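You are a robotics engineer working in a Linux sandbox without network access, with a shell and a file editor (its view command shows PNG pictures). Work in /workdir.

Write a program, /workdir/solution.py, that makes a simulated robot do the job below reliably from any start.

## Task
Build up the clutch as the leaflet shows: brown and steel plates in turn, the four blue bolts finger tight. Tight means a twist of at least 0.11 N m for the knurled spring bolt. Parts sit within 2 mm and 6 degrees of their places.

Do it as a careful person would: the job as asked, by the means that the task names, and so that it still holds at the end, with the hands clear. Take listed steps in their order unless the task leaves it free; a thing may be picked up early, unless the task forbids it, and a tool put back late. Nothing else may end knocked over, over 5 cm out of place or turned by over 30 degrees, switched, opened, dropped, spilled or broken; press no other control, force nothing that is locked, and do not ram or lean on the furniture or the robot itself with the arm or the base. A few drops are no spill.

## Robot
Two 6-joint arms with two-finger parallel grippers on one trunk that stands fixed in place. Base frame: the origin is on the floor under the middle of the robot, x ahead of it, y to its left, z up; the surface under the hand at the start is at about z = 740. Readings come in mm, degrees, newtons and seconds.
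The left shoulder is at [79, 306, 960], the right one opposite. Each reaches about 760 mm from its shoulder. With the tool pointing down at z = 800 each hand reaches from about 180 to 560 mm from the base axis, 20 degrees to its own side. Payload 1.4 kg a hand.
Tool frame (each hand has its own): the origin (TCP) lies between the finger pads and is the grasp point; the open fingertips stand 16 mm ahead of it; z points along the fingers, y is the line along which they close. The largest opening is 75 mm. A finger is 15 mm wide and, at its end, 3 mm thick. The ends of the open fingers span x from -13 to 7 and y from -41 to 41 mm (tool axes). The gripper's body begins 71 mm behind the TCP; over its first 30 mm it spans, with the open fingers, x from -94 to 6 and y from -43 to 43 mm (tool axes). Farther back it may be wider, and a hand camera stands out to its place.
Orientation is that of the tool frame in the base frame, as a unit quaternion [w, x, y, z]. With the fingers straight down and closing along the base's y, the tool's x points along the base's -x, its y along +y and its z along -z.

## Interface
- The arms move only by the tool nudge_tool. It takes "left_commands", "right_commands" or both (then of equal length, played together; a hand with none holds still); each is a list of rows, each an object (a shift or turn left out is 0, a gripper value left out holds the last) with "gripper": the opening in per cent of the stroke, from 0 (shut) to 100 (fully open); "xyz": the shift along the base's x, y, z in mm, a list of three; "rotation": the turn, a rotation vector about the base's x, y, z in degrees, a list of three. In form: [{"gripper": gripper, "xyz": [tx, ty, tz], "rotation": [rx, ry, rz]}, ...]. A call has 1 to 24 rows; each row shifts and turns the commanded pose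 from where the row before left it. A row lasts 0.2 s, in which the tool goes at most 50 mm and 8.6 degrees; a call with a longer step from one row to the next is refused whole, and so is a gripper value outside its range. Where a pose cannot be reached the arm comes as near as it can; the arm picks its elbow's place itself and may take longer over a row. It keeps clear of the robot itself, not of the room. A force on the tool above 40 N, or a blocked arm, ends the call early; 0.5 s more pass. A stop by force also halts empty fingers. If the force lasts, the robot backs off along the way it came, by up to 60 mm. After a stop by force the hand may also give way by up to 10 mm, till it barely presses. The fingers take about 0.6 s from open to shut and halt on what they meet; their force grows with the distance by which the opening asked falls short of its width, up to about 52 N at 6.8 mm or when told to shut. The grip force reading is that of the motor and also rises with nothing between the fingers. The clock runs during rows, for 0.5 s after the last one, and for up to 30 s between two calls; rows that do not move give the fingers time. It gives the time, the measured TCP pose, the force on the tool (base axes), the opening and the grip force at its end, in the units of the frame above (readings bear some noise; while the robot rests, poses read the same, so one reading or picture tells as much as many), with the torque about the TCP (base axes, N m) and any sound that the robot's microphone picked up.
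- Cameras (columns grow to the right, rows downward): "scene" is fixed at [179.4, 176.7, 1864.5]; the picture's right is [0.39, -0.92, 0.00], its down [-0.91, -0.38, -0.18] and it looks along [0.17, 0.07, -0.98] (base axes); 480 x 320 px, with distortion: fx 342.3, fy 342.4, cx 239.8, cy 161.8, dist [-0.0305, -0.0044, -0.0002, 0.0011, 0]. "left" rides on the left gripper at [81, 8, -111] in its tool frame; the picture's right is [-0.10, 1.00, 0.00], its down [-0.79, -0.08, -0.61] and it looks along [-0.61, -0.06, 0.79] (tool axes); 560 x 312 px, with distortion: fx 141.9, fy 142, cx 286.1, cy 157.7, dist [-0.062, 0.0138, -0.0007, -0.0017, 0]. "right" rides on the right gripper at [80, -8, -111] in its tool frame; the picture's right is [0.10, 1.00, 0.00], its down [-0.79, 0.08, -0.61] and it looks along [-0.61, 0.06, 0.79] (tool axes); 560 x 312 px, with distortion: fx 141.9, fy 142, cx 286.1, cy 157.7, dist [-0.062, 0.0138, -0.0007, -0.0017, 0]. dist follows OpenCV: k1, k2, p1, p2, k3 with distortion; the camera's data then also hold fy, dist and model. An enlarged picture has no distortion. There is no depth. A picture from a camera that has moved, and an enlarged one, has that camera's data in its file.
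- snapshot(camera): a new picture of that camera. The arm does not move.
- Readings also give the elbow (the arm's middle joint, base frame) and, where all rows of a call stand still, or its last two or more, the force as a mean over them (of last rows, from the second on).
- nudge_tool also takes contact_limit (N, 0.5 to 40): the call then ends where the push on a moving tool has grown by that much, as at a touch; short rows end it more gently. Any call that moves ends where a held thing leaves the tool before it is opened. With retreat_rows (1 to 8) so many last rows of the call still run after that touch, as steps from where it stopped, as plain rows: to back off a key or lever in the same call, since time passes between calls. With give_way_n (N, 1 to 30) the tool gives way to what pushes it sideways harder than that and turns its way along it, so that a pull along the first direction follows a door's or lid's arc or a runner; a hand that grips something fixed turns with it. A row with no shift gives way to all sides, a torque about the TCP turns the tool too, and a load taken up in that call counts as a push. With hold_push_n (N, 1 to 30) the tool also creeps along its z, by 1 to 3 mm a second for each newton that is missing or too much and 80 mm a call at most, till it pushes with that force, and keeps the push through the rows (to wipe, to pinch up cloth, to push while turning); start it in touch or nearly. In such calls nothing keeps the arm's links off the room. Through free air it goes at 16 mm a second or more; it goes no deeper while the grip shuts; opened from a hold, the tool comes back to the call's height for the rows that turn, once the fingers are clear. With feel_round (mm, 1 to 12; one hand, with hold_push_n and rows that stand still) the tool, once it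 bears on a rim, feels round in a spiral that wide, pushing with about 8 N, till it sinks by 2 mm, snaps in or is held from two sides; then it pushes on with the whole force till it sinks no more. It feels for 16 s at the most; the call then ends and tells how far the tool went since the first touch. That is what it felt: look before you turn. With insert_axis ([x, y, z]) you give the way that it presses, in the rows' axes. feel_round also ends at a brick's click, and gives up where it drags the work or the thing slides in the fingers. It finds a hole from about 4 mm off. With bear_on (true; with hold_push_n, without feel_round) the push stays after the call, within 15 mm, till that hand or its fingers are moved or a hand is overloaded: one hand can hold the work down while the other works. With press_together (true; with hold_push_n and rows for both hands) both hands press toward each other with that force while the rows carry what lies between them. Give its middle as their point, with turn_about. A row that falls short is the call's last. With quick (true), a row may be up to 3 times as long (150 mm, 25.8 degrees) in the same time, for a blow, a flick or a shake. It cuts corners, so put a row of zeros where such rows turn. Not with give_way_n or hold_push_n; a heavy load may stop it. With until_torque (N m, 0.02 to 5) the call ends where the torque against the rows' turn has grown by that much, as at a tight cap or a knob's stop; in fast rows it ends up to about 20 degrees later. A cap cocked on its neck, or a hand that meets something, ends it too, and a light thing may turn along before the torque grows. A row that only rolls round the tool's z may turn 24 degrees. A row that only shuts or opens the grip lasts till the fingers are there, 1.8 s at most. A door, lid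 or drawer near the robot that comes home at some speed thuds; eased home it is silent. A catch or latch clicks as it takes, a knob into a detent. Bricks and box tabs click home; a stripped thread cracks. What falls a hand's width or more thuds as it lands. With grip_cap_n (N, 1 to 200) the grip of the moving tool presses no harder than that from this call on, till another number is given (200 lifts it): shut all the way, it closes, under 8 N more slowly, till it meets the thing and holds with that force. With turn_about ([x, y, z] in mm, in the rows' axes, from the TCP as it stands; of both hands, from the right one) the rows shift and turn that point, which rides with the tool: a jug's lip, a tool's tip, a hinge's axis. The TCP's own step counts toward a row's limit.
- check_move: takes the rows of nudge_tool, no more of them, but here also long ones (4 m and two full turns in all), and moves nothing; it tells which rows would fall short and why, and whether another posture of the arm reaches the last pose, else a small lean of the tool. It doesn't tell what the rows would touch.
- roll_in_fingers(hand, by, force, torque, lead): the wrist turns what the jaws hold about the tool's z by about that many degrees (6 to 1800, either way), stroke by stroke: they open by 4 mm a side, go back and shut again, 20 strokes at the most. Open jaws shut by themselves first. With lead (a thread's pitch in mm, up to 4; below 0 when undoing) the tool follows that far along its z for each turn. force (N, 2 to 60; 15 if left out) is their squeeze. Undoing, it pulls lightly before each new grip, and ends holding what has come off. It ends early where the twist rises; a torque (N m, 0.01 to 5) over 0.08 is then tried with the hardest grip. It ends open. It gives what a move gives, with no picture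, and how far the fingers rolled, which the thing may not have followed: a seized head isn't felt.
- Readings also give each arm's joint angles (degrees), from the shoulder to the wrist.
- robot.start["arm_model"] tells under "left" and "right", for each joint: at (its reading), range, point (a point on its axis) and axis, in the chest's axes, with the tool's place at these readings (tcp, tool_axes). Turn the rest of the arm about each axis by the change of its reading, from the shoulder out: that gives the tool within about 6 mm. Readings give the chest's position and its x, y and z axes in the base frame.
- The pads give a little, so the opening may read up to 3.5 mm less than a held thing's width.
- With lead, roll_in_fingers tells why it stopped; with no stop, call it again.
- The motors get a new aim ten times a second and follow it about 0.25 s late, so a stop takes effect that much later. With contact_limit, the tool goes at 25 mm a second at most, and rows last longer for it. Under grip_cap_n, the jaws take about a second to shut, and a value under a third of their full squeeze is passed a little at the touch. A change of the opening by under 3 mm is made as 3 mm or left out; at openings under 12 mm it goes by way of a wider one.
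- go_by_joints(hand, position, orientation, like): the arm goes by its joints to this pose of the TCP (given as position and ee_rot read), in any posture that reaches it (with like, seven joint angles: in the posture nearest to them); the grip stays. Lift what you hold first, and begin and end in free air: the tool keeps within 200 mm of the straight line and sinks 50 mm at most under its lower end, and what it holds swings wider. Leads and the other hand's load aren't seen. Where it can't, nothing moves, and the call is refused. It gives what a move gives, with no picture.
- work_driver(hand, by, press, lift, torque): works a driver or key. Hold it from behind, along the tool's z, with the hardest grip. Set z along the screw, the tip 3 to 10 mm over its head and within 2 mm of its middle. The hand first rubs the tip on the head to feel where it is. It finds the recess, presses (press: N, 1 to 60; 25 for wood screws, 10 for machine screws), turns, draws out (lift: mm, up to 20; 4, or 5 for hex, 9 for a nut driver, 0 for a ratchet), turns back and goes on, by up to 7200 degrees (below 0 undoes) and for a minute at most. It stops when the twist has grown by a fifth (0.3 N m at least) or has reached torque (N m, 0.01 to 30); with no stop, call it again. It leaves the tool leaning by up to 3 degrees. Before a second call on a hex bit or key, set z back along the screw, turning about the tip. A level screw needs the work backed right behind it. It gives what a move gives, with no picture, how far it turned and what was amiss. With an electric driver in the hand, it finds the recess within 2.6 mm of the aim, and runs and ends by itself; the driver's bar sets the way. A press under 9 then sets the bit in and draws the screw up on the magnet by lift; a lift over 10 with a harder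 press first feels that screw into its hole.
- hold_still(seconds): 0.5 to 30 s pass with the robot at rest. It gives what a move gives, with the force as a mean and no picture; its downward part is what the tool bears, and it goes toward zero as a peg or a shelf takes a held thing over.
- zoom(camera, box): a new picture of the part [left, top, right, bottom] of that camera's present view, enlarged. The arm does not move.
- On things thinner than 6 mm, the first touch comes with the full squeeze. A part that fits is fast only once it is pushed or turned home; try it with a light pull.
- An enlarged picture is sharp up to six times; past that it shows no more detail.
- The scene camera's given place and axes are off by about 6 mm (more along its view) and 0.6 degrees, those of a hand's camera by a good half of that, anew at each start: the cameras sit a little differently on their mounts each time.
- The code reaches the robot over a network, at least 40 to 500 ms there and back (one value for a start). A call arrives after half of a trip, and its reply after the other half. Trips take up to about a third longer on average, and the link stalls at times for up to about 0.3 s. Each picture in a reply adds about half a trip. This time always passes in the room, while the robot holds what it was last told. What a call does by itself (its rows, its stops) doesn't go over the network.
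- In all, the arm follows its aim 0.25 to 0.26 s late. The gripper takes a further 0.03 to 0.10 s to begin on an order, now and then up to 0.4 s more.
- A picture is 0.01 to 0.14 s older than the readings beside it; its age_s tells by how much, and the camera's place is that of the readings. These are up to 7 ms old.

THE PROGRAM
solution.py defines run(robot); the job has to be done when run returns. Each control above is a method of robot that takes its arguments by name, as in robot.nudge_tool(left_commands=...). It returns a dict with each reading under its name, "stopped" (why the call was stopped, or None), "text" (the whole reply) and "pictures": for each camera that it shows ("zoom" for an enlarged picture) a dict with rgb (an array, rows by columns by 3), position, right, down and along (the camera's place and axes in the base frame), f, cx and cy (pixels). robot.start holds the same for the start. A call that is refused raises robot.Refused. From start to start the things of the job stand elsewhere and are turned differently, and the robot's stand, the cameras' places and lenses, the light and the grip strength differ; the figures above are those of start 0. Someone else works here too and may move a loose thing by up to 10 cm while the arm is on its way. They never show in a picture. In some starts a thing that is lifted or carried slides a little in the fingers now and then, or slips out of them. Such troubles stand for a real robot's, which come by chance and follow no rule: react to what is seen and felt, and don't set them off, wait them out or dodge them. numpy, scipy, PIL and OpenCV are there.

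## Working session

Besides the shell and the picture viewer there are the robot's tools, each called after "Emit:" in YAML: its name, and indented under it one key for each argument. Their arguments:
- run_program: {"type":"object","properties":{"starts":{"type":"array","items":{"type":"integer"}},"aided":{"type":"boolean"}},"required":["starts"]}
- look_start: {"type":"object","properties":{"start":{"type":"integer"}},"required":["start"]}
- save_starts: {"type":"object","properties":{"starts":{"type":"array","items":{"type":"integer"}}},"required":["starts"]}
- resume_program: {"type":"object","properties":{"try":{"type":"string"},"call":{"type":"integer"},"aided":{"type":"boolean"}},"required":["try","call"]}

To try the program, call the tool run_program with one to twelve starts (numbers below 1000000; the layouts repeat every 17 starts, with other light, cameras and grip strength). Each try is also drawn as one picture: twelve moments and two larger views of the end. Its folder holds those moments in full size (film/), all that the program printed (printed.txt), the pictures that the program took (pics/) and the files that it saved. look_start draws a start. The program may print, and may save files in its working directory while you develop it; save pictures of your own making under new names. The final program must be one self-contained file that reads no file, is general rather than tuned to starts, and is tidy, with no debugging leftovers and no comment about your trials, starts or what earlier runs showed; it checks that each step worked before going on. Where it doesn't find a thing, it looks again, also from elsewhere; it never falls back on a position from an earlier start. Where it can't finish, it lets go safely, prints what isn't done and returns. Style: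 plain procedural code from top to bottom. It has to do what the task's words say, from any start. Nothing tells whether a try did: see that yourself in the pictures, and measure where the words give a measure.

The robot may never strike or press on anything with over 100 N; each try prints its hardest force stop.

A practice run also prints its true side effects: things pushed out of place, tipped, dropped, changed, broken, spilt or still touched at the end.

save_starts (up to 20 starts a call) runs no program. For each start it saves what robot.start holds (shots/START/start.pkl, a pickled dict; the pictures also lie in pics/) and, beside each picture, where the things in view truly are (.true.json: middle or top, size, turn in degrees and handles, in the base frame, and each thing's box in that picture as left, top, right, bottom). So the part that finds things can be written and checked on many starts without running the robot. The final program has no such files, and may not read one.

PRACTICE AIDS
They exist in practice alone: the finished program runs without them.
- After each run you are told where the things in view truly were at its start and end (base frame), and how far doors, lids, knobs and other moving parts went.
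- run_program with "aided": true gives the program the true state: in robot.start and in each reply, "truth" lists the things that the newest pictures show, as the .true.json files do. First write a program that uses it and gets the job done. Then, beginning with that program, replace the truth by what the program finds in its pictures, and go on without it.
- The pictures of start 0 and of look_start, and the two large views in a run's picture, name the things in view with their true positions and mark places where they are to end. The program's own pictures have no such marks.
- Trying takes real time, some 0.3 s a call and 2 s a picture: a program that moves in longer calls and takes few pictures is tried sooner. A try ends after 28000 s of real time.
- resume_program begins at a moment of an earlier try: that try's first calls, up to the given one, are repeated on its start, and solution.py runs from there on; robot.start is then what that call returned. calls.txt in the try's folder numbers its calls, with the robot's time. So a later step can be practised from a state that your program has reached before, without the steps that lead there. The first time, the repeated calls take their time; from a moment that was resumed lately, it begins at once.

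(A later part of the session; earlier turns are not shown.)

```bash
cd /workdir; cat src/f_look* src/g_find*
```

```text
# ---------------------------------------------------------------- taking pictures

def outline(T, radius, low, high):
    """Points round an upright cylinder at T."""
    return apply(T, [polar(radius, a, z) for a in range(0, 360, 30) for z in (low, high)])


def covering(bot, camera, with_held=True, with_basket=True, others=()):
    """A test that tells which points are behind the camera's own fingers, what they hold, the basket or other things."""
    tool, held = bot["pose"][camera], bot["held"].get(camera)
    eye = (tool @ bot["mount"][camera])[:3, 3]
    opening = max(bot["opening"].get(camera, 0), held["part"]["width"] if held else 0)
    things = [(T, KINDS[name]["solids"]) for name, T in others]
    if held and with_held:
        things.append((tool @ held["pose"], held["part"]["solids"]))
    if with_basket:
        things += [(bot["shift"][camera] @ place, bot["solids"]) for place in bot["places"]["basket"]]

    def hidden(points):
        covered = np.zeros(len(points), bool)
        if camera in SIDE:
            start = apply(inv(tool), eye)
            rays = apply(inv(tool), points) - start
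            length = np.linalg.norm(rays, axis=1)[:, None, None]
            along = 65 + np.linspace(0, 1, 30)[None, :, None] * (np.minimum(length - 2, 175) - 65)
            covered = in_fingers(start + along * rays[:, None] / length, opening, 0.7 if with_held else 0.0).any(1)
        for T, solids in things:
            covered |= behind_solids(apply(inv(T), points), apply(inv(T), eye), solids)
        return covered
    return hidden


def pixels_of(bot, camera, points):
    """Where the points lie in the camera's plain picture, and that picture's size."""
    lens = bot["lens"][camera]
    size = np.array(lens["rgb"].shape[1::-1], float)
    seen = apply(inv(bot["pose"][camera] @ bot["mount"][camera]), points)
    seen = np.c_[np.clip(seen[:, :2] / np.maximum(seen[:, 2:], 20), -0.65 * size / lens["f"], 0.65 * size / lens["f"]), np.ones(len(seen))]
    matrix = np.array([[lens["f"], 0, lens["cx"]], [0, lens["fy"], lens["cy"]], [0, 0, 1]], float)
    return cv2.projectPoints(seen, np.zeros(3), np.zeros(3), matrix, np.array(lens["dist"], float))[0].reshape(-1, 2), size


def enlarged(bot, camera, low, high):
    picture = bot["robot"].zoom(camera=camera, box=[int(round(v)) for v in np.r_[low, high]])["pictures"]["zoom"]
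    bot["pose"][camera] = camera_pose(picture) @ inv(bot["given mount"][camera])
    return {"image": picture["rgb"], "f": float(picture["f"]), "centre": np.array([picture["cx"], picture["cy"]], float),
            "camera": bot["pose"][camera] @ bot["mount"][camera], "hidden": covering(bot, camera), "slopes": {}}


def look(bot, camera, points):
    """An enlarged picture that takes in these points."""
    pixels, size = pixels_of(bot, camera, points)
    low, high = pixels.min(0) - 4, pixels.max(0) + 4
    half = size / 2 * np.clip(((high - low) / size).max(), 1 / 6, 0.8)
    middle = np.clip((low + high) / 2, half, size - half)
    view = enlarged(bot, camera, middle - half, middle + half)
    return {**view, "image": softened(view["image"])}


def panorama(bot, camera, points):
    """The sharpest picture of these points, put together from enlarged ones; None if they are out of sight."""
    pixels, size = pixels_of(bot, camera, points)
    fields = np.unique(np.floor(6 * pixels / size), axis=0)
    tiles = [enlarged(bot, camera, field * size / 6, (field + 1) * size / 6) for field in fields if 0 <= field.min() <= field.max() < 6]
    if not tiles:
        return None
    f = np.median([tile["f"] for tile in tiles])
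    corners = np.array([(corner - tile["centre"]) * f / tile["f"] for tile in tiles for corner in (0, size)])
    centre, (width, height) = -corners.min(0), np.ptp(corners, axis=0).astype(int)
    image = np.full((height, width, 3), 90, np.uint8)
    for tile in tiles:
        scale = f / tile["f"]
        cv2.warpAffine(np.ascontiguousarray(tile["image"], np.uint8), np.c_[scale * np.eye(2), centre - scale * tile["centre"]],
                       (width, height), image, cv2.INTER_LINEAR, cv2.BORDER_TRANSPARENT)
    return {**tiles[0], "image": image, "f": f, "centre": centre}


def calibrate_mount(bot, hand):
    """Finds where the camera truly sits on the hand, from the open fingers in its picture."""
    tool, given = bot["pose"][hand], bot["given mount"][hand]
    edges = finger_shape(bot["opening"][hand])
    view = look(bot, hand, apply(tool, edges[:, :3]))
    fits = [fit_edges(view, edges, T, (5, 5, 5, 0.15, 0.15, 0.15), (10, 8, 6, 4, 3, 2, 2), tool)
            for farther in (-0.03, 0.0, 0.03) for _, T in shifted_poses(view, edges, tool @ frame(-farther * given[:3, 3]), 50, 1)]
    T, share = max(fits, key=lambda fit: fit[1], default=(tool, 0.0))
    say('mount', hand, share, log6(inv(given) @ inv(T) @ view["camera"]))
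    if share > 0.45:
        bot["mount"][hand] = inv(T) @ view["camera"]


# ---------------------------------------------------------------- finding things on the table

def middle_of(kind, T):
    return apply(T, [0, 0, (kind["low"] + kind["top"]) / 2])


def spots_round(middle, radius):
    """A grid of points that covers a disc of the table, as far as the arms can work there."""
    steps = np.arange(-radius, radius + 1, 16.0)
    spots = np.array([[x, y, 0] for x in steps for y in steps if np.hypot(x, y) <= radius]) + [middle[0], middle[1], TABLE]
    return spots[(spots[:, 0] > 150) & (spots[:, 0] < 820)]


def cells_of(spots, eye, fineness, widest):
    """Splits the spots till each group looks small from the eye; gives each group's middle and half width."""
    low, high = spots.min(0), spots.max(0)
    middle, half = (low + high) / 2, (high - low).max() / 2 + 8
    if half < np.clip(fineness * np.linalg.norm(eye - middle), 9.0, widest):
        return [(middle, half)]
    side = spots[:, np.argmax(high - low)] < middle[np.argmax(high - low)]
    return cells_of(spots[side], eye, fineness, widest) + cells_of(spots[~side], eye, fineness, widest)


def proposals(view, kind, shift, spots, attitudes):
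    """Poses near the spots where the picture looks like the kind in one of these attitudes over the table, each with its likeness."""
    eye, big = view["camera"][:3, 3], kind["radius"] > 30
    detail = 0.5 if not big else 1.5 if kind["fallen"] else 1.0
    height = np.mean([middle_of(kind, attitude)[2] for attitude in attitudes])
    spots = spots[in_picture(view, project(view, apply(shift, spots)))]
    found = []
    for middle, half in cells_of(spots, apply(inv(shift), eye), *((0.065, 150) if big else (0.12, 42))) if len(spots) else []:
        patch = close_up(view, apply(shift, middle + [0, 0, height]), 1.4 * half + kind["radius"] + kind["top"] / 2 + 12, detail)
        for higher in (-14, 0, 14) if big and len(attitudes) == 1 and np.linalg.norm(eye - middle) < 350 else (0,):
            for attitude in attitudes:
                level, turned = shift @ frame(middle + attitude[:3, 3] + [0, 0, higher]), frame(R=attitude[:3, :3])
                edges = kind["rough"](apply(inv(level @ turned), eye))
                for likeness, pose in shifted_poses(patch, edges, level @ turned, 1.4 * half / detail, 4, 1.5):
                    point, origin = apply(inv(level), [pose[:3, 3], eye])
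                    point = origin + (point - origin) * origin[2] / (origin[2] - point[2])
                    if np.abs(point).max() < half + 6 and likeness > 0.08:
                        found.append((likeness, level @ frame(point) @ turned))
    poses = []
    for likeness, T in sorted(found, key=lambda pair: -pair[0]):
        if all(np.linalg.norm((T - other)[:3, 3]) > min(kind["radius"], 22) + 4 for _, other in poses):
            poses.append((likeness, T))
    return poses


def right_metal(view, kind, T):
    """The bearing and the washer are alike but for the bearing's brass, which glare may hide on its face."""
    if "brass" not in kind:
        return True
    wall = near_arc(13, kind["top"] / 2, ANY, apply(inv(T), view["camera"][:3, 3]))
    points = apply(T, np.vstack([arc(radius, kind["top"], ANY, step=3) for radius in (7, 9.5, 12)] + [wall])[:, :3])
    red, _, blue = sample(view["image"], project(view, points)[None])[0].T
    return kind["brass"] == (np.percentile((red - blue) / (red + blue + 20) * ~view["hidden"](points), 85) > 0.13)


def examine(view, kind, guess):
    """The pose of a kind that may stand near the guess, and the share of its outline that shows there."""
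    distance = np.linalg.norm((guess - view["camera"])[:3, 3])
    patch = close_up(view, middle_of(kind, guess), kind["radius"] + kind["top"] / 2 + 14, max(0.3, distance / view["f"]))
    if "tilt" in kind:
        starts = [guess @ flat(0, 0, 0, yaw) for yaw in kind["yaws"]]
        T, share = max([search(patch, kind["shape"], T, resting(T, 4, 0.3, 10), 4, enough=0.8, deep=False) for T in starts],
                       key=lambda fit: fit[1])
    else:
        tilt = 8 if kind["fallen"] else 1.5
        T, share = search(patch, kind["shape"], guess, (8, 8, 5, tilt, tilt, 10), 4, kind["yaws"], 0.88)
    shown = edges_in_view(view, T, visible(view, kind["shape"], T))[0]
    whole = len(shown) > 0.4 * len(kind["shape"](apply(inv(T), view["camera"][:3, 3])))
    return T, share if whole and right_metal(patch, kind, T) else 0.0


def wanted(bot, name):
    """How many of a kind should still stand on the table."""
    return 1 if "width" not in KINDS[name] else sum(step[0] == name for step in bot["steps"])


def find(bot, camera, view, names, spots, sought=None):
    """The things of these kinds that the picture shows near the spots, as (name, pose) in the frame of the readings.
    Of the sought kind a doubtful one is given if there is no sure one, unless a closer look has ruled it out."""
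    shift, fits = bot["shift"][camera], []
    for name in names:
        upright = [flat(0, 0, KINDS[name]["rest"])]
        for _, guess in proposals(view, KINDS[name], shift, spots, upright)[:wanted(bot, name) + 4] if wanted(bot, name) else []:
            built_in = any(apart(shift @ place, guess) < 60 for place in bot["places"]["basket"])
            if name == "basket" or not built_in:
                pose, share = examine(view, KINDS[name], guess)
                fits.append((share - KINDS[name]["sure"], name, pose))
    things = []
    for margin, name, pose in sorted(fits, key=lambda fit: -fit[0]):
        count = sum(other == name for other, _ in things)
        alone = all(apart(pose, T) > 14 or "green tray" in (name, other) for other, T in things)
        ruled_out = any(apart(shift @ T, pose) < 14 for other, T in bot["mistaken"] if other == name)
        if alone and count < wanted(bot, name) and (margin > 0 or (name == sought and margin > -0.2 and not count and not ruled_out)):
            things.append((name, pose))
    say('  find', camera, {n[:8]: (sum(t[0] == n for t in things), sorted([round(m + KINDS[n]['sure'], 2) for m, o, _ in fits if o == n])[::-1][:wanted(bot, n) + 1]) for n in names if wanted(bot, n)})
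    return things


def note(bot, name, place):
    """Keeps a thing's place, in place of an older one near it; the one nearest to the builder comes first."""
    others = [T for T in bot["places"][name] if apart(T, place) > max(14, KINDS[name]["radius"])]
    places = (others + [place])[-wanted(bot, name):]
    bot["places"][name] = sorted(places, key=lambda T: distance_from(BUILDER, T))


def forget(bot, name, place):
    bot["places"][name] = sorted(bot["places"][name], key=lambda T: apart(T, place))[1:]


def rule_out(bot, part, place):
    """Keeps in mind that a part is not to be had at a place."""
    bot["mistaken"].append((part["name"], place))
    if not part["fallen"]:
        forget(bot, part["name"], place)


def survey(bot, camera, names, spots, sought):
    """Notes where the camera finds things of these kinds."""
    view = panorama(bot, camera, apply(bot["shift"][camera], np.vstack([spots, spots + [0, 0, 60]])))
    if camera == "scene" and not bot["first scene"]:
        bot["first scene"] = view
    for name, pose in find(bot, camera, view, names, spots, sought) if view else []:
        place = inv(bot["shift"][camera]) @ pose
        note(bot, name, flat(*place[:2, 3], TABLE + KINDS[name]["rest"], yaw_of(place)))


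def see_landmark(bot, hand, name, radius, more=np.zeros((0, 3))):
    """Looks at the basket or the green tray, to learn how this hand now sees the room.  Gives the picture, or None."""
    if not bot["places"][name]:
        return None
    place = bot["places"][name][0]
    guess = bot["shift"][hand] @ place
    if name == "basket":
        shape, points = lambda eye: basket_shape(eye, bot["solids"]), outline(guess, 62 + radius, 48, 72)
    else:
        shape, points = near_tray_shape, apply(guess, [[x * (70 + radius), y * (110 + radius), 6] for x in (-1, 0, 1) for y in (-1, 0, 1)])
    view = look(bot, hand, np.vstack([points, more]))
    view["hidden"] = covering(bot, hand, with_basket=name != "basket")
    spread, yaws = (8, 8, 8, 3, 3, 3), (0,) if radius < 20 else (0, -5, 5) if radius < 45 else (0, -6, 6, -12, 12, -18, 18)
    if name == "basket" and not wanted(bot, "pressure plate"):
        pose, rough = search(view, lambda eye: basket_shape(eye, bot["solids"], True), guess, spread, radius, yaws, 0.75)
        pose, share = refit(view, shape, pose, spread, first=(4, 3)) if rough > 0.5 else (pose, rough)
    else:
        pose, share = search(view, shape, guess, spread, radius, yaws, 0.75 if name == "basket" else 0.95)
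    shown = in_picture(view, project(view, apply(pose, shape(apply(inv(pose), view["camera"][:3, 3]))[:, :3]))).mean()
    draw(view, shape, pose, share, name)
    say('   ' + name, share, (log6(inv(guess) @ pose).round(2).tolist(), round(shown, 2)) if radius > 12 or share < 0.6 else '')
    if share < 0.55 or shown < 0.6:
        return None
    bot["shift"][hand] = bot["last shift"][hand, name] = pose @ inv(place)
    return {**view, "hidden": covering(bot, hand)}


def see_basket(bot, radius, more=np.zeros((0, 3))):
    view = see_landmark(bot, BUILDER, "basket", radius, more) or see_landmark(bot, BUILDER, "basket", 45, more)
    if view is None:
        raise RuntimeError("the basket is lost from sight")
    return view


def watch_from(bot, hand, point, lower=0.0):
    """Brings the hand's camera to where it looks down on a point of the table."""
    park(bot, OTHER[hand])
    heading = np.clip(bearing_of(point, shoulder(hand)), -45, 45)
    distance = np.linalg.norm(point[:2] - shoulder(hand)[:2])
    lean = np.clip((distance - 330) / 8, 0, 25)
    reach = np.clip(distance - 40 - 1.5 * lean, 300, 510)
    travel(bot, hand, frame(shoulder(hand) + polar(reach, heading, -30 - lower), tool_rotation(heading, lean)), 0)


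def survey_table(bot, name):
    """Looks for the large things, with the scene camera and then with the hands, till one of this kind is found."""
    spots = spots_round((480, 0), 800)
    for hand in SIDE:
        park(bot, hand)
    for camera, point in [("scene", None), (BUILDER, (450, 200)), (BUILDER, (400, 520)), (HELPER, (450, -100)), (BUILDER, (550, 50))]:
        names = [other for other in KINDS if other not in SMALL_PARTS and len(bot["places"][other]) < wanted(bot, other)]
        if camera in SIDE:
            watch_from(bot, camera, np.array(point, float))
            see_landmark(bot, camera, "basket", 45)
        survey(bot, camera, names, spots if point is None else spots_round(point, 330), name if name != "basket" else None)
        if bot["places"][name]:
            return


def survey_tray(bot, name):
    """Looks for the small parts on and round the green tray, from one side after another, till one of this kind is found."""
    middle = locate(bot, "green tray")[:2, 3]
    for hand, aside in [(BUILDER, (0, 0)), (BUILDER, (60, 130)), (BUILDER, (90, -130)), (HELPER, (90, -100)), (BUILDER, (200, 0))]:
        watch_from(bot, hand, middle + aside)
        if not see_landmark(bot, hand, "green tray", 45):
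            see_landmark(bot, hand, "basket", 45)
        survey(bot, hand, SMALL_PARTS, spots_round(middle + np.array([40, 0]), 290 if any(aside) else 230), name)
        if bot["places"][name]:
            return


def survey_for(bot, name):
    """The places of the things of this kind; they are looked for if none is known."""
    if not bot["places"][name]:
        (survey_tray if name in SMALL_PARTS else survey_table)(bot, name)
    return bot["places"][name]


def locate(bot, name):
    """The place of the nearest thing of this kind."""
    if not survey_for(bot, name):
        raise RuntimeError(f"no {name} is to be seen")
    return bot["places"][name][0]


def check_landmarks(bot):
    """The scene camera tells whether the basket or the green tray has been moved."""
    for hand in SIDE:
        park(bot, hand)
    for name in ("basket", "green tray"):
        if see_landmark(bot, "scene", name, 110):
            old, eye = bot["places"][name][0], bot["pose"]["scene"][:3, 3]
            seen, bot["shift"]["scene"] = bot["shift"]["scene"] @ old, np.eye(4)
            new = flat(*(eye + (seen[:3, 3] - eye) * (TABLE - eye[2]) / (seen[2, 3] - eye[2])), yaw_of(seen))
            say('   landmark', name, log6(inv(old) @ new))
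            if apart(old, new) > 12 or abs(yaw_of(inv(old) @ new)) > 6:
                bot["places"][name], bot["last shift"] = [new], {}
                bot["shift"].update(dict.fromkeys(SIDE, np.eye(4)))
```

```bash
cd /workdir; cat src/ga_fallen* src/ha_seat* src/j_main* src/z_dev*
```

```text
# ---------------------------------------------------------------- finding a part that has fallen

METAL = [0.5 * NOT_GREEN, 0.4 * PALE, -0.4 * LIGHT]
ROD_GLEAM = [((0, 0), 0, 2.9, 0.4, 35.6)]
BOLT_BODY = [((0, 0), 0, 2.85, -12.2, 0), ((0, 0), 0, 9.9, 0, 10.5)]
TUMBLED_SHAPES = {
    "push rod": [partial(turned_shape, solids=KINDS["push rod"]["solids"], colours=[colour]) for colour in METAL[:2]]
    + [partial(turned_shape, solids=ROD_GLEAM, colours=[0.4 * LIGHT])],
    "pusher": [partial(turned_shape, solids=KINDS["pusher"]["solids"], colours=[colour] * 3) for colour in METAL],
    "spring": [partial(spring_shape, lying=True)],
    "bolt": [partial(turned_shape, solids=BOLT_BODY, colours=[ANY, 0.5 * BLUE])]}
STRIKING = ["brown plate", "steel plate", "pressure plate", "spring", "bolt"]


def lowest_of(part, T):
    return min(outline(T, outer, low, high)[:, 2].min() for _, _, outer, low, high in part["solids"])


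def fallen_parts(name, tilt):
    """How a part is gripped that lies on a floor with this tilt, once for each way in which it may stand out from it.
    press: how far the fingertips are sent into the floor, so that they surely get under the part's middle."""
    tip, radius = KINDS[name]["tip"], KINDS[name]["radius"]
    part = {**KINDS[name], "fallen": True, "loose": 1.5, "pitch": 6.0, "gap": 12.0, "press": max(-tip, 7 - radius, 0.5), "tip": max(0.0, tip)}
    if name in TUMBLED_SHAPES:
        part["tilt"] = tilt
    if name == "pusher" and tilt > 90:
        part.update(width=25.6, tip=3.0, touch=7.6)
    if tilt == 0 or name not in TUMBLED_SHAPES:
        return [{**part, "shape": part["bare"], "rough": part["bare"] if name in SMALL_PARTS else part["rough"]}]
    return [{**part, "shape": shape, "rough": shape} for shape in TUMBLED_SHAPES[name]]


def attitudes_of(part, tilt, floor):
    """The poses of a part with this tilt that rests on a floor, with its middle over the origin."""
    directions = range(0, 360, 45 if tilt < 20 else 20) if tilt % 180 else (0,)
    poses = [frame(R=rot(2, direction) @ rot(1, tilt)) @ frame(-middle_of(part, np.eye(4))) for direction in directions]
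    return [raised(T, floor - lowest_of(part, T)) for T in poses]


def same_attitude(name, A, B):
    cosine = A[:3, 2] @ B[:3, 2]
    return (abs(cosine) if name in REVERSIBLE else cosine) > 0.94


def accounted_for(bot, eye, part, place):
    """Whether what an eye sees at this place is a thing that stands where it was laid out or built in."""
    small, ray = part["name"] in SMALL_PARTS, middle_of(part, place) - eye
    known = [(name, T) for name in KINDS for T in bot["places"][name] if "width" in KINDS[name]]
    known += [(name, locate(bot, "basket") @ flat(*spot, height)) for name, spot, height in STEPS[:len(STEPS) - len(bot["steps"])]]
    misses = [np.linalg.norm(np.cross(middle_of(KINDS[name], T) - eye, ray)) for name, T in known if (name in SMALL_PARTS) == small]
    return min(misses, default=np.inf) / np.linalg.norm(ray) < (10 if small else 28 * (tilt_of(place) < 9))


def right_colour(view, part, pose):
    """Tells bare steel from the trays' rails and sockets, and a bolt's blue top from its underside with the shank."""
    if part["name"] == "bolt":
        points = outline(pose, 2, 9, 10.8) if tilt_of(pose) < 50 else outline(pose, 7, 3, 8)
        red, _, blue = sample(view["image"], project(view, points)[None])[0].astype(float).T
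        return (blue > 1.3 * red).mean() > (0.8 if tilt_of(pose) < 50 else 0.5)
    if part["name"] not in ("push rod", "pusher", "washer"):
        return True
    points = np.vstack([outline(pose, (inner + outer) / 2, 0.2 * low + 0.8 * high, (low + high) / 2) for _, inner, outer, low, high in part["solids"]])
    colours = sample(view["image"], project(view, points)[None])[0].astype(float)
    return ((np.ptp(colours, axis=1) < 0.22 * colours.max(1) + 4) & (colours.max(1) > 55) & ~view["hidden"](points)).mean() > 0.7


def on_its_floor(part, place, eye, floor):
    """The place of a tumbled part, moved along the line of sight till it rests on a floor of about this height."""
    place = with_tilt(place, np.array([0, 0, 1.0]), part["tilt"])
    ray, lowest = middle_of(part, place) - eye, lowest_of(part, place) - TABLE
    return frame(ray * (np.clip(lowest, floor - 2 - 0.4 * floor, 1.3 * floor) - lowest) / ray[2]) @ place


def find_fallen(bot, camera, view, name, spots):
    """What looks like parts of this kind that lie about near the spots, as (rating, part, place), the likeliest first."""
    back, found = inv(bot["shift"][camera]), []
    eye = apply(back, view["camera"][:3, 3])
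    on_basket = np.linalg.norm(spots[:, :2] - locate(bot, "basket")[:2, 3], axis=1) < 66
    for floor, where in [(3, spots[~on_basket])] + [(48, spots[on_basket])] * (name in STRIKING):
        for tilt in KINDS[name]["tilts"]:
            for part in fallen_parts(name, tilt):
                guesses = [T for _, T in proposals(view, part, bot["shift"][camera], where, attitudes_of(part, tilt, floor))
                           if np.linalg.norm((where - middle_of(part, back @ T))[:, :2], axis=1).min() < 18]
                for guess in [T for T in guesses if not accounted_for(bot, eye, part, back @ T) and right_colour(view, part, T)][:3]:
                    pose, share = examine(view, part, guess)
                    if 0.2 < share < 0.8:
                        pose, share = max((pose, share), examine(view, part, pose), key=lambda fit: fit[1])
                    place = back @ pose
                    astray = max(0.0, abs(lowest_of(part, place) - TABLE - floor - 2) - 8)
                    leaning = abs(wrap(tilt_of(place), 90)) > 12
                    if not accounted_for(bot, eye, part, place) and right_colour(view, part, pose) and abs(tilt_of(place) - tilt) < 32:
                        place = on_its_floor(part, place, eye, floor) if name in TUMBLED_SHAPES else place
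                        found.append((share - 0.03 * astray - 0.07 * leaning, part, place))
    found.sort(key=lambda entry: -entry[0])
    say('  fallen', camera, name, len(spots), [(round(float(s), 2), (middle_of(KINDS[name], T) - [0, 0, TABLE]).round().tolist(), round(tilt_of(T))) for s, _, T in found[:4]])
    return [entry for entry in found if entry[0] > 0.4]


def changed(bot, view, spots):
    """Which spots the scene camera doesn't see, or sees otherwise than at first."""
    square = np.array([[x, y, 8.0] for x in range(-20, 21) for y in range(-20, 21)])
    first, now = [np.log(sample(softened(seen["image"]), project(seen, spots[:, None] + square)) + 20) for seen in (bot["first scene"], view)]
    ratio = (now - first - np.median(now - first, axis=1, keepdims=True))[:, np.abs(square).max(1) <= 10]
    return ((np.abs(ratio).max(2) > 0.15).mean(1) > 0.08) | view["hidden"](spots + [0, 0, 8])


def seek_fallen(bot, name, points, radius):
    """Looks round these points for a part that lies about: with the scene camera, then with the hands from one side after
    another.  Gives the part and its place."""
    for hand in SIDE:
        park(bot, hand)
    spots = spots_round(np.mean(points, axis=0), 500)
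    spots = spots[np.linalg.norm(spots[:, None, :2] - points, axis=2).min(1) < radius]
    camera, view, found = "scene", panorama(bot, "scene", spots), []
    if view and name in SMALL_PARTS and radius < 300:
        spots = spots[changed(bot, view, spots)]
    for point in [None] + [point + aside for aside in [(0, 0), (40, 110), (40, -110)] for point in points]:
        if point is not None:
            camera = BUILDER if distance_from(BUILDER, flat(*point, 0)) < 640 else HELPER
            watch_from(bot, camera, point)
            if not see_landmark(bot, camera, "basket", 45):
                see_landmark(bot, camera, "green tray", 45)
            view = panorama(bot, camera, apply(bot["shift"][camera], spots)) if len(spots) else None
        for rating, part, place in find_fallen(bot, camera, view, name, spots) if view else []:
            doubt = 0.15 * sum(other == name and apart(T, place) < 14 for other, T in bot["mistaken"])
            found.append((rating - doubt - np.linalg.norm(place[:2, 3] - points, axis=1).min() / 2500, part, place))
        found.sort(key=lambda entry: -entry[0])
        if found and found[0][0] > (0.55 if name == "spring" else 0.68):
            break
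    if not found or found[0][0] < 0.38:
        raise RuntimeError(f"the {name} is not to be found")
    return found[0][1:]


def whereabouts(bot, name, troubles):
    """The next part of this kind and its place.  One that has left the fingers has to be found before any other is taken."""
    if bot["loose"] is not None:
        return seek_fallen(bot, name, bot["loose"][None, :2], min(170 + 25 * troubles, 320))
    if survey_for(bot, name):
        return KINDS[name], bot["places"][name][0]
    last_seen = [T for other, T in bot["vacated"] + bot["mistaken"] if other == name][-2:]
    return seek_fallen(bot, name, np.array([T[:2, 3] for T in last_seen + bot["places"]["green tray"] + [locate(bot, "basket")]]), 200)


# ---------------------------------------------------------------- checking that a part sits

def tipped(direction, angle):
    """A turn that raises the side toward `direction`."""
    return exp6(np.r_[0, 0, 0, polar(angle, direction - 90)])


def see_seat(bot, name, spot, height):
    """A picture of the basket from the builder's hand, and the part's seat in it."""
    part, basket = KINDS[name], locate(bot, "basket")
    view = see_basket(bot, 12, outline(bot["shift"][BUILDER] @ basket, 40, height, height + part["top"] + 12))
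    return view, bot["shift"][BUILDER] @ basket @ flat(*spot, height)


def sits(view, name, seat, doubt):
    """Whether the picture shows the part level on its seat, with this much less of its outline than a sure find."""
    part = KINDS[name]
    fits = [refit(view, part["bare"], seat @ flat(0, 0, 0, yaw), (0.7, 0.7, 1, 1, 1, 2), first=(5, 4)) for yaw in ((0,) if part["period"] else part["yaws"])]
    pose, share = max(fits, key=lambda fit: fit[1])
    off = inv(seat) @ pose
    draw(view, part["bare"], pose, share, name)
    say('SEAT', name, share, log6(off))
    return share > part["sure"] - doubt and abs(off[2, 3]) < 1.7 and tilt_of(off) < 2.5 and right_metal(view, part, pose)


def hang_of(view, name, seat):
    """The pose, in its seat's frame, of a part that hangs on its guide; None if the picture shows no such part."""
    part = KINDS[name]
    room = max(8.0, part["mouth"] + 2 - (seat[2, 3] - TABLE))
    steepest = 12 if part["radius"] > 30 else 36 if part["top"] < 5 else 9
    guesses = [seat @ flat(0, 0, lift) @ tipped(direction, angle) for lift in np.linspace(2, room, int(room / 5) + 2)
               for angle in np.linspace(0, steepest, 4) for direction in range(0, 360 if angle else 1, 45)]
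    found = [pair for T in guesses for pair in shifted_poses(view, visible(view, part["bare"], T), T, 12, 1)]
    fits = [refit(view, part["bare"], T, (2, 2, 4, 5, 5, 3), first=(9, 6, 5)) for _, T in sorted(found, key=lambda pair: -pair[0])[:12]]
    pose, share = max(fits, key=lambda fit: fit[1], default=(seat, 0.0))
    draw(view, part["bare"], pose, share, name)
    say('HANG', name, share, log6(inv(seat) @ pose))
    return inv(seat) @ pose if share > part["sure"] - 0.15 and right_metal(view, part, pose) else None


def press_home(bot, name, spot, height, hang):
    """Presses with the shut fingertips on the high side of a part that hangs."""
    part, hand = KINDS[name], BUILDER
    seat = locate(bot, "basket") @ flat(*spot, height)
    high = bearing_of(-hang[:3, 2])
    tips = {"tip": 0.0, "touch": 0.05, "offset": 0.0}
    _, inner, outer, _, top = max(part["solids"], key=lambda solid: solid[2])
    radius = 0.0 if outer < 5 else max(outer - 7, (inner + outer) / 2 + 0.5, 0.8 * outer)
    options = []
    for aside in range(-180, 180, 15):
        point = apply(hang, hang[:3, :3].T @ polar(radius, high + aside) + [0, 0, top])
        site = site_at(bot, hand, seat @ flat(*point[:2], max(top, point[2] - 8)), 0.0)
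        lower = radius * np.sin(np.radians(tilt_of(hang))) * (1 - np.cos(np.radians(aside)))
        for lean in range(8, 53, 8) if lower < 0.3 * radius * np.sin(np.radians(tilt_of(hang))) + 0.5 else ():
            options += [(cost + lean + 40 * lower, lean, turn, tuple(point)) for turn, cost in turn_costs(hand, site, grasp_pose(tips, 0, lean), 15).items()]
    cost, lean, turn, point = min(options)
    say('tamp', cost, lean, turn, np.array(point), high, tilt_of(hang))
    if cost > OUT_OF_REACH:
        raise RuntimeError(f"the {name} hangs out of reach")
    touch = seat @ frame(point) @ grasp_pose(tips, turn, lean)
    over = max(12.0, POST_TOP + 4 - height - point[2])
    travel(bot, hand, raised(bot["shift"][hand] @ touch, over + 15), 0)

    def sight():
        see_seat(bot, name, spot, height)
        return {"goal": bot["shift"][hand] @ touch, "up": bot["shift"][hand][:3, 2], "point": [FINGER_FRONT, 0, FINGER_END]}

    seen = steer(bot, hand, sight, 4.0, over, 1.4, (-2.5, 2.5))
    sent, depth = bot["pose"][hand], -miss_of(bot, hand, seen)[1]
    while depth < min(point[2] - top + 5, 20) and (bot["pose"][hand] - sent)[2, 3] < 7:
        lower = raised(sent, -4, seen["up"])
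        move(bot, hand, [(lower, 2)], origin=sent)
        sent, depth = lower, depth + 4
        say('   press', depth, (bot["pose"][hand] - sent)[:3, 3], bot['reply'][hand + '_wrist_force'])
    lift(bot, hand, 60, seen["up"], sent)


def settle(bot, name, spot, height):
    """Sees to it that the part that was let go sits.  Tells whether it does."""
    for attempt in range(5):
        view, seat = see_seat(bot, name, spot, height)
        if sits(view, name, seat, 0.12 + 0.02 * attempt):
            return True
        hang = hang_of(view, name, seat)
        if hang is None or (abs(hang[2, 3]) < 1.7 and tilt_of(hang) < 2.5):
            watch_from(bot, BUILDER, seat[:2, 3] + [(0, 0), (0, 90), (0, -90)][attempt % 3], 60)
        elif KINDS[name]["period"] and abs(wrap(yaw_of(hang), KINDS[name]["period"])) > 4 and hang[2, 3] > 6:
            break
        else:
            press_home(bot, name, spot, height, hang)
    return False


# ---------------------------------------------------------------- the job

MOST_TROUBLES = 10
MOST_ACTIONS = 30


def recover(bot):
    """After a trouble: lifts the hands clear, and makes sure of where the basket and the green tray stand."""
    for hand in SIDE:
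        if bot["pose"][hand][2, 3] < CARRY_HEIGHT + 10:
            if not bot["held"][hand] and bot["opening"][hand] > 4:
                send(bot, hand, [grip_row(bot["opening"][hand] + 6)])
            lift(bot, hand, max(20.0, CARRY_HEIGHT + 25 - bot["pose"][hand][2, 3]))
    check_landmarks(bot)


def fetch(bot, name, spot, troubles):
    """Takes the next part of this kind: into the builder's hand, or else to a place where the builder can take it."""
    plan = pick(bot, *whereabouts(bot, name, troubles), basket_target(bot, KINDS[name], spot))
    if plan["target"] is None:
        lay_down(bot, plan["hand"])
    elif not plan["target"]["guided"]:
        set_down(bot, plan["hand"], plan["target"])


def finish(bot, name, spot, height):
    """Tells whether the part that was let go over its seat sits there, after pressing or turning it home."""
    if apart(bot["pose"][BUILDER], locate(bot, "basket")) > 140:
        watch_from(bot, BUILDER, locate(bot, "basket")[:2, 3], 60)
    if name == "bolt":
        head = find_head(bot, spot)
        if head is None:
            return False
        tighten(bot, spot, head)
    return settle(bot, name, spot, height)


def build_in(bot, name, spot, height, errors):
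    """Does one step of the leaflet, and tells whether it is done."""
    troubles, shaken, tries_with_grip = 0, False, 0
    bot["failed grips"] = []
    for _ in range(MOST_ACTIONS):
        try:
            if shaken:
                recover(bot)
                shaken = False
            holder = next((hand for hand in SIDE if bot["held"][hand]), None)
            tries_with_grip = tries_with_grip + 1 if holder else 0
            if holder and bot["held"][holder]["for basket"] and tries_with_grip % 4 in (1, 2):
                set_part(bot, BUILDER, basket_target(bot, KINDS[name], spot))
            elif holder:
                put_away(bot, holder)
            elif bot["loose"] is not None and np.linalg.norm((bot["loose"] - apply(locate(bot, "basket"), [*spot, 0]))[:2]) < 30 and finish(bot, name, spot, height):
                bot["loose"] = None
                return True
            else:
                fetch(bot, name, spot, troubles)
        except errors as trouble:
            print(f"{name}: {trouble}")
            trouble_hook(bot, name, trouble)
            troubles, shaken = troubles + 1, True
            if troubles > MOST_TROUBLES:
                break
    return False


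def withdraw(bot, errors):
    """Puts down what the hands hold and takes them clear."""
    for hand in SIDE:
        for attempt in range(4):
            try:
                if attempt or bot["steps"]:
                    recover(bot)
                if bot["held"][hand]:
                    put_away(bot, hand)
                park(bot, hand)
                break
            except errors as trouble:
                print(f"{hand} hand: {trouble}")


def build(bot, errors):
    while bot["steps"] and build_in(bot, *bot["steps"][0], errors):
        name, spot, height = bot["steps"].pop(0)
        bot["solids"] += [(spot, inner, outer, low + height, high + height) for _, inner, outer, low, high in KINDS[name]["solids"]]
        done_hook(bot, name, spot)
    withdraw(bot, errors)
    if bot["steps"]:
        print("Not built in:", ", ".join(step[0] for step in bot["steps"]))
    else:
        print("The clutch is built up and its four bolts are tight.")


def run(robot):
    bot, errors = connect(robot), (RuntimeError, ValueError, cv2.error, robot.Refused)
    for hand in SIDE:
        calibrate_mount(bot, hand)
    build(bot, errors)


# ---- development hooks (not part of the final program)
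import time, pickle, traceback
DEV = {'n': 0, 't0': time.time(), 'calls': 0, 't': 0.0}
def say(*a):
    print('[%4d c%d]' % (DEV['t'], DEV['calls']), *[np.round(x, 2).tolist() if isinstance(x, (np.ndarray, float)) else x for x in a], file=open('log.txt', 'a'))
def draw(view, shape, T, share, label):
    if 'im' not in view['slopes']: view['slopes']['im'] = [cv2.resize(np.clip(view['image'], 0, 255).astype(np.uint8)[:, :, ::-1], None, fx=1.5, fy=1.5, interpolation=cv2.INTER_CUBIC), 0]
    im = view['slopes']['im']; E, px, n = edges_in_view(view, T, visible(view, shape, T))
    if len(E):
        off, st = match_edges(view, px, n, E[:, 6:], 2)
        for u, o, s in zip(px, off, st):
            cv2.circle(im[0], tuple(np.round(((u + .5) * 1.5 - .5) * 8).astype(int)), 6, (0, 255, 0) if s > 0 and abs(o) < 1 else (0, 0, 255), -1, cv2.LINE_AA, 3)
    im[1] += 1
    cv2.putText(im[0], '%s %.2f' % (label, share), (4, 18 * im[1]), 0, .5, (0, 255, 255), 1)
    cv2.imwrite('v%04d.jpg' % DEV['calls'], im[0], [1, 80])
_enlarged = enlarged
def enlarged(bot, camera, low, high):
    v = _enlarged(bot, camera, low, high); h = bot['held'].get(camera); DEV['n'] += 1
    pickle.dump(dict(n=DEV['n'], call=DEV['calls'], hand=camera, camera=v['camera'], pose=bot['pose'][camera], mount=bot['mount'][camera], opening=bot['opening'].get(camera, 0), shift=bot['shift'][camera],
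                     places={k: bot['places'][k] for k in ('basket', 'green tray')}, solids=bot['solids'], held=h and {k: h[k] for k in h if k != 'part'}, name=h and h['part']['name'], step=len(STEPS) - len(bot['steps'])), open('views.pkl', 'ab'))
    return v
class Spy:
    def __init__(self, robot): self.r = robot; self.start = robot.start; self.Refused = robot.Refused
    def __getattr__(self, k):
        f = getattr(self.r, k)
        def g(**a):
            if time.time() - DEV['t0'] > DEV.get('limit', 9500): raise TimeoutError('dev limit')
            DEV['calls'] += 1; r = f(**a); DEV['t'] = r.get('t', DEV['t'])
            if r.get('stopped'): say('STOP', r['stopped'], r.get('left_wrist_force'), r.get('right_wrist_force'))
            for l in r.get('text', '').split('\n'):
                if 'sound' in l or 'short' in l: say('TEXT', l[:200])
            return r
        return g
_connect = connect
def connect(robot):
    pickle.dump(robot.start['pictures'], open('lens.pkl', 'wb')); return _connect(Spy(robot))
def true_things(bot, camera='left'):
    t = bot['robot'].snapshot(camera=camera).get('truth') or []; return t['things'] if isinstance(t, dict) else t
WORD = {'pressure plate': 'red pres', 'push rod': 'rod', 'needle bearing': 'bearing', 'spring': 'clutch spring', 'brown plate': 'brown', 'steel plate': 'steel'}
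def keep(bot):
    pickle.dump({k: v for k, v in bot.items() if k not in ('robot', 'reply', 'held', 'lens', 'first scene')}, open('bot%d.pkl' % DEV['calls'], 'wb'))
def done_hook(bot, name, spot):
    t = true_things(bot) if 'truth' in bot['robot'].start else []; b = [x for x in t if 'basket' in x['name']]
    if b:
        c = b[0]['centre']; t = [x for x in t if WORD.get(name, name) in x['name'] and np.hypot(x['centre'][0] - c[0], x['centre'][1] - c[1]) < 70]
        say('TRUE', name, c[:2], b[0]['yaw'], [(x['centre'][0] - c[0], x['centre'][1] - c[1], x['foot_top_z'], x['tilt']) for x in t])
    say('DONE', len(STEPS) - len(bot['steps']), name, 'real %d cpu %d' % (time.time() - DEV['t0'], time.process_time())); keep(bot)
def trouble_hook(bot, name, trouble):
    say('TROUBLE', name, type(trouble).__name__, trouble)
    if not isinstance(trouble, RuntimeError): say(traceback.format_exc())
    keep(bot)
    if bot['loose'] is not None and 'truth' in bot['robot'].start:
        say('LOOSE', name, bot['loose'], [(x['centre'], x['foot_top_z'], x['tilt']) for x in true_things(bot) if WORD.get(name, name) in x['name'] and 'tray' not in x['name']])
ERRORS = lambda robot: (RuntimeError, ValueError, cv2.error, robot.Refused)
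def resume(robot, path):
    bot = pickle.load(open(path, 'rb')); bot['robot'] = Spy(robot); bot['lens'] = bot.get('lens') or pickle.load(open(path.rsplit('/', 1)[0] + '/lens.pkl', 'rb')); bot['held'] = dict.fromkeys(SIDE)
    take_reading(bot, bot['robot'].hold_still(seconds=0.5)); return bot
_run = run
def run(robot):
    try: _run(robot)
    except TimeoutError: say('LIMIT')
    except Exception: say('CRASH', traceback.format_exc()); raise
```

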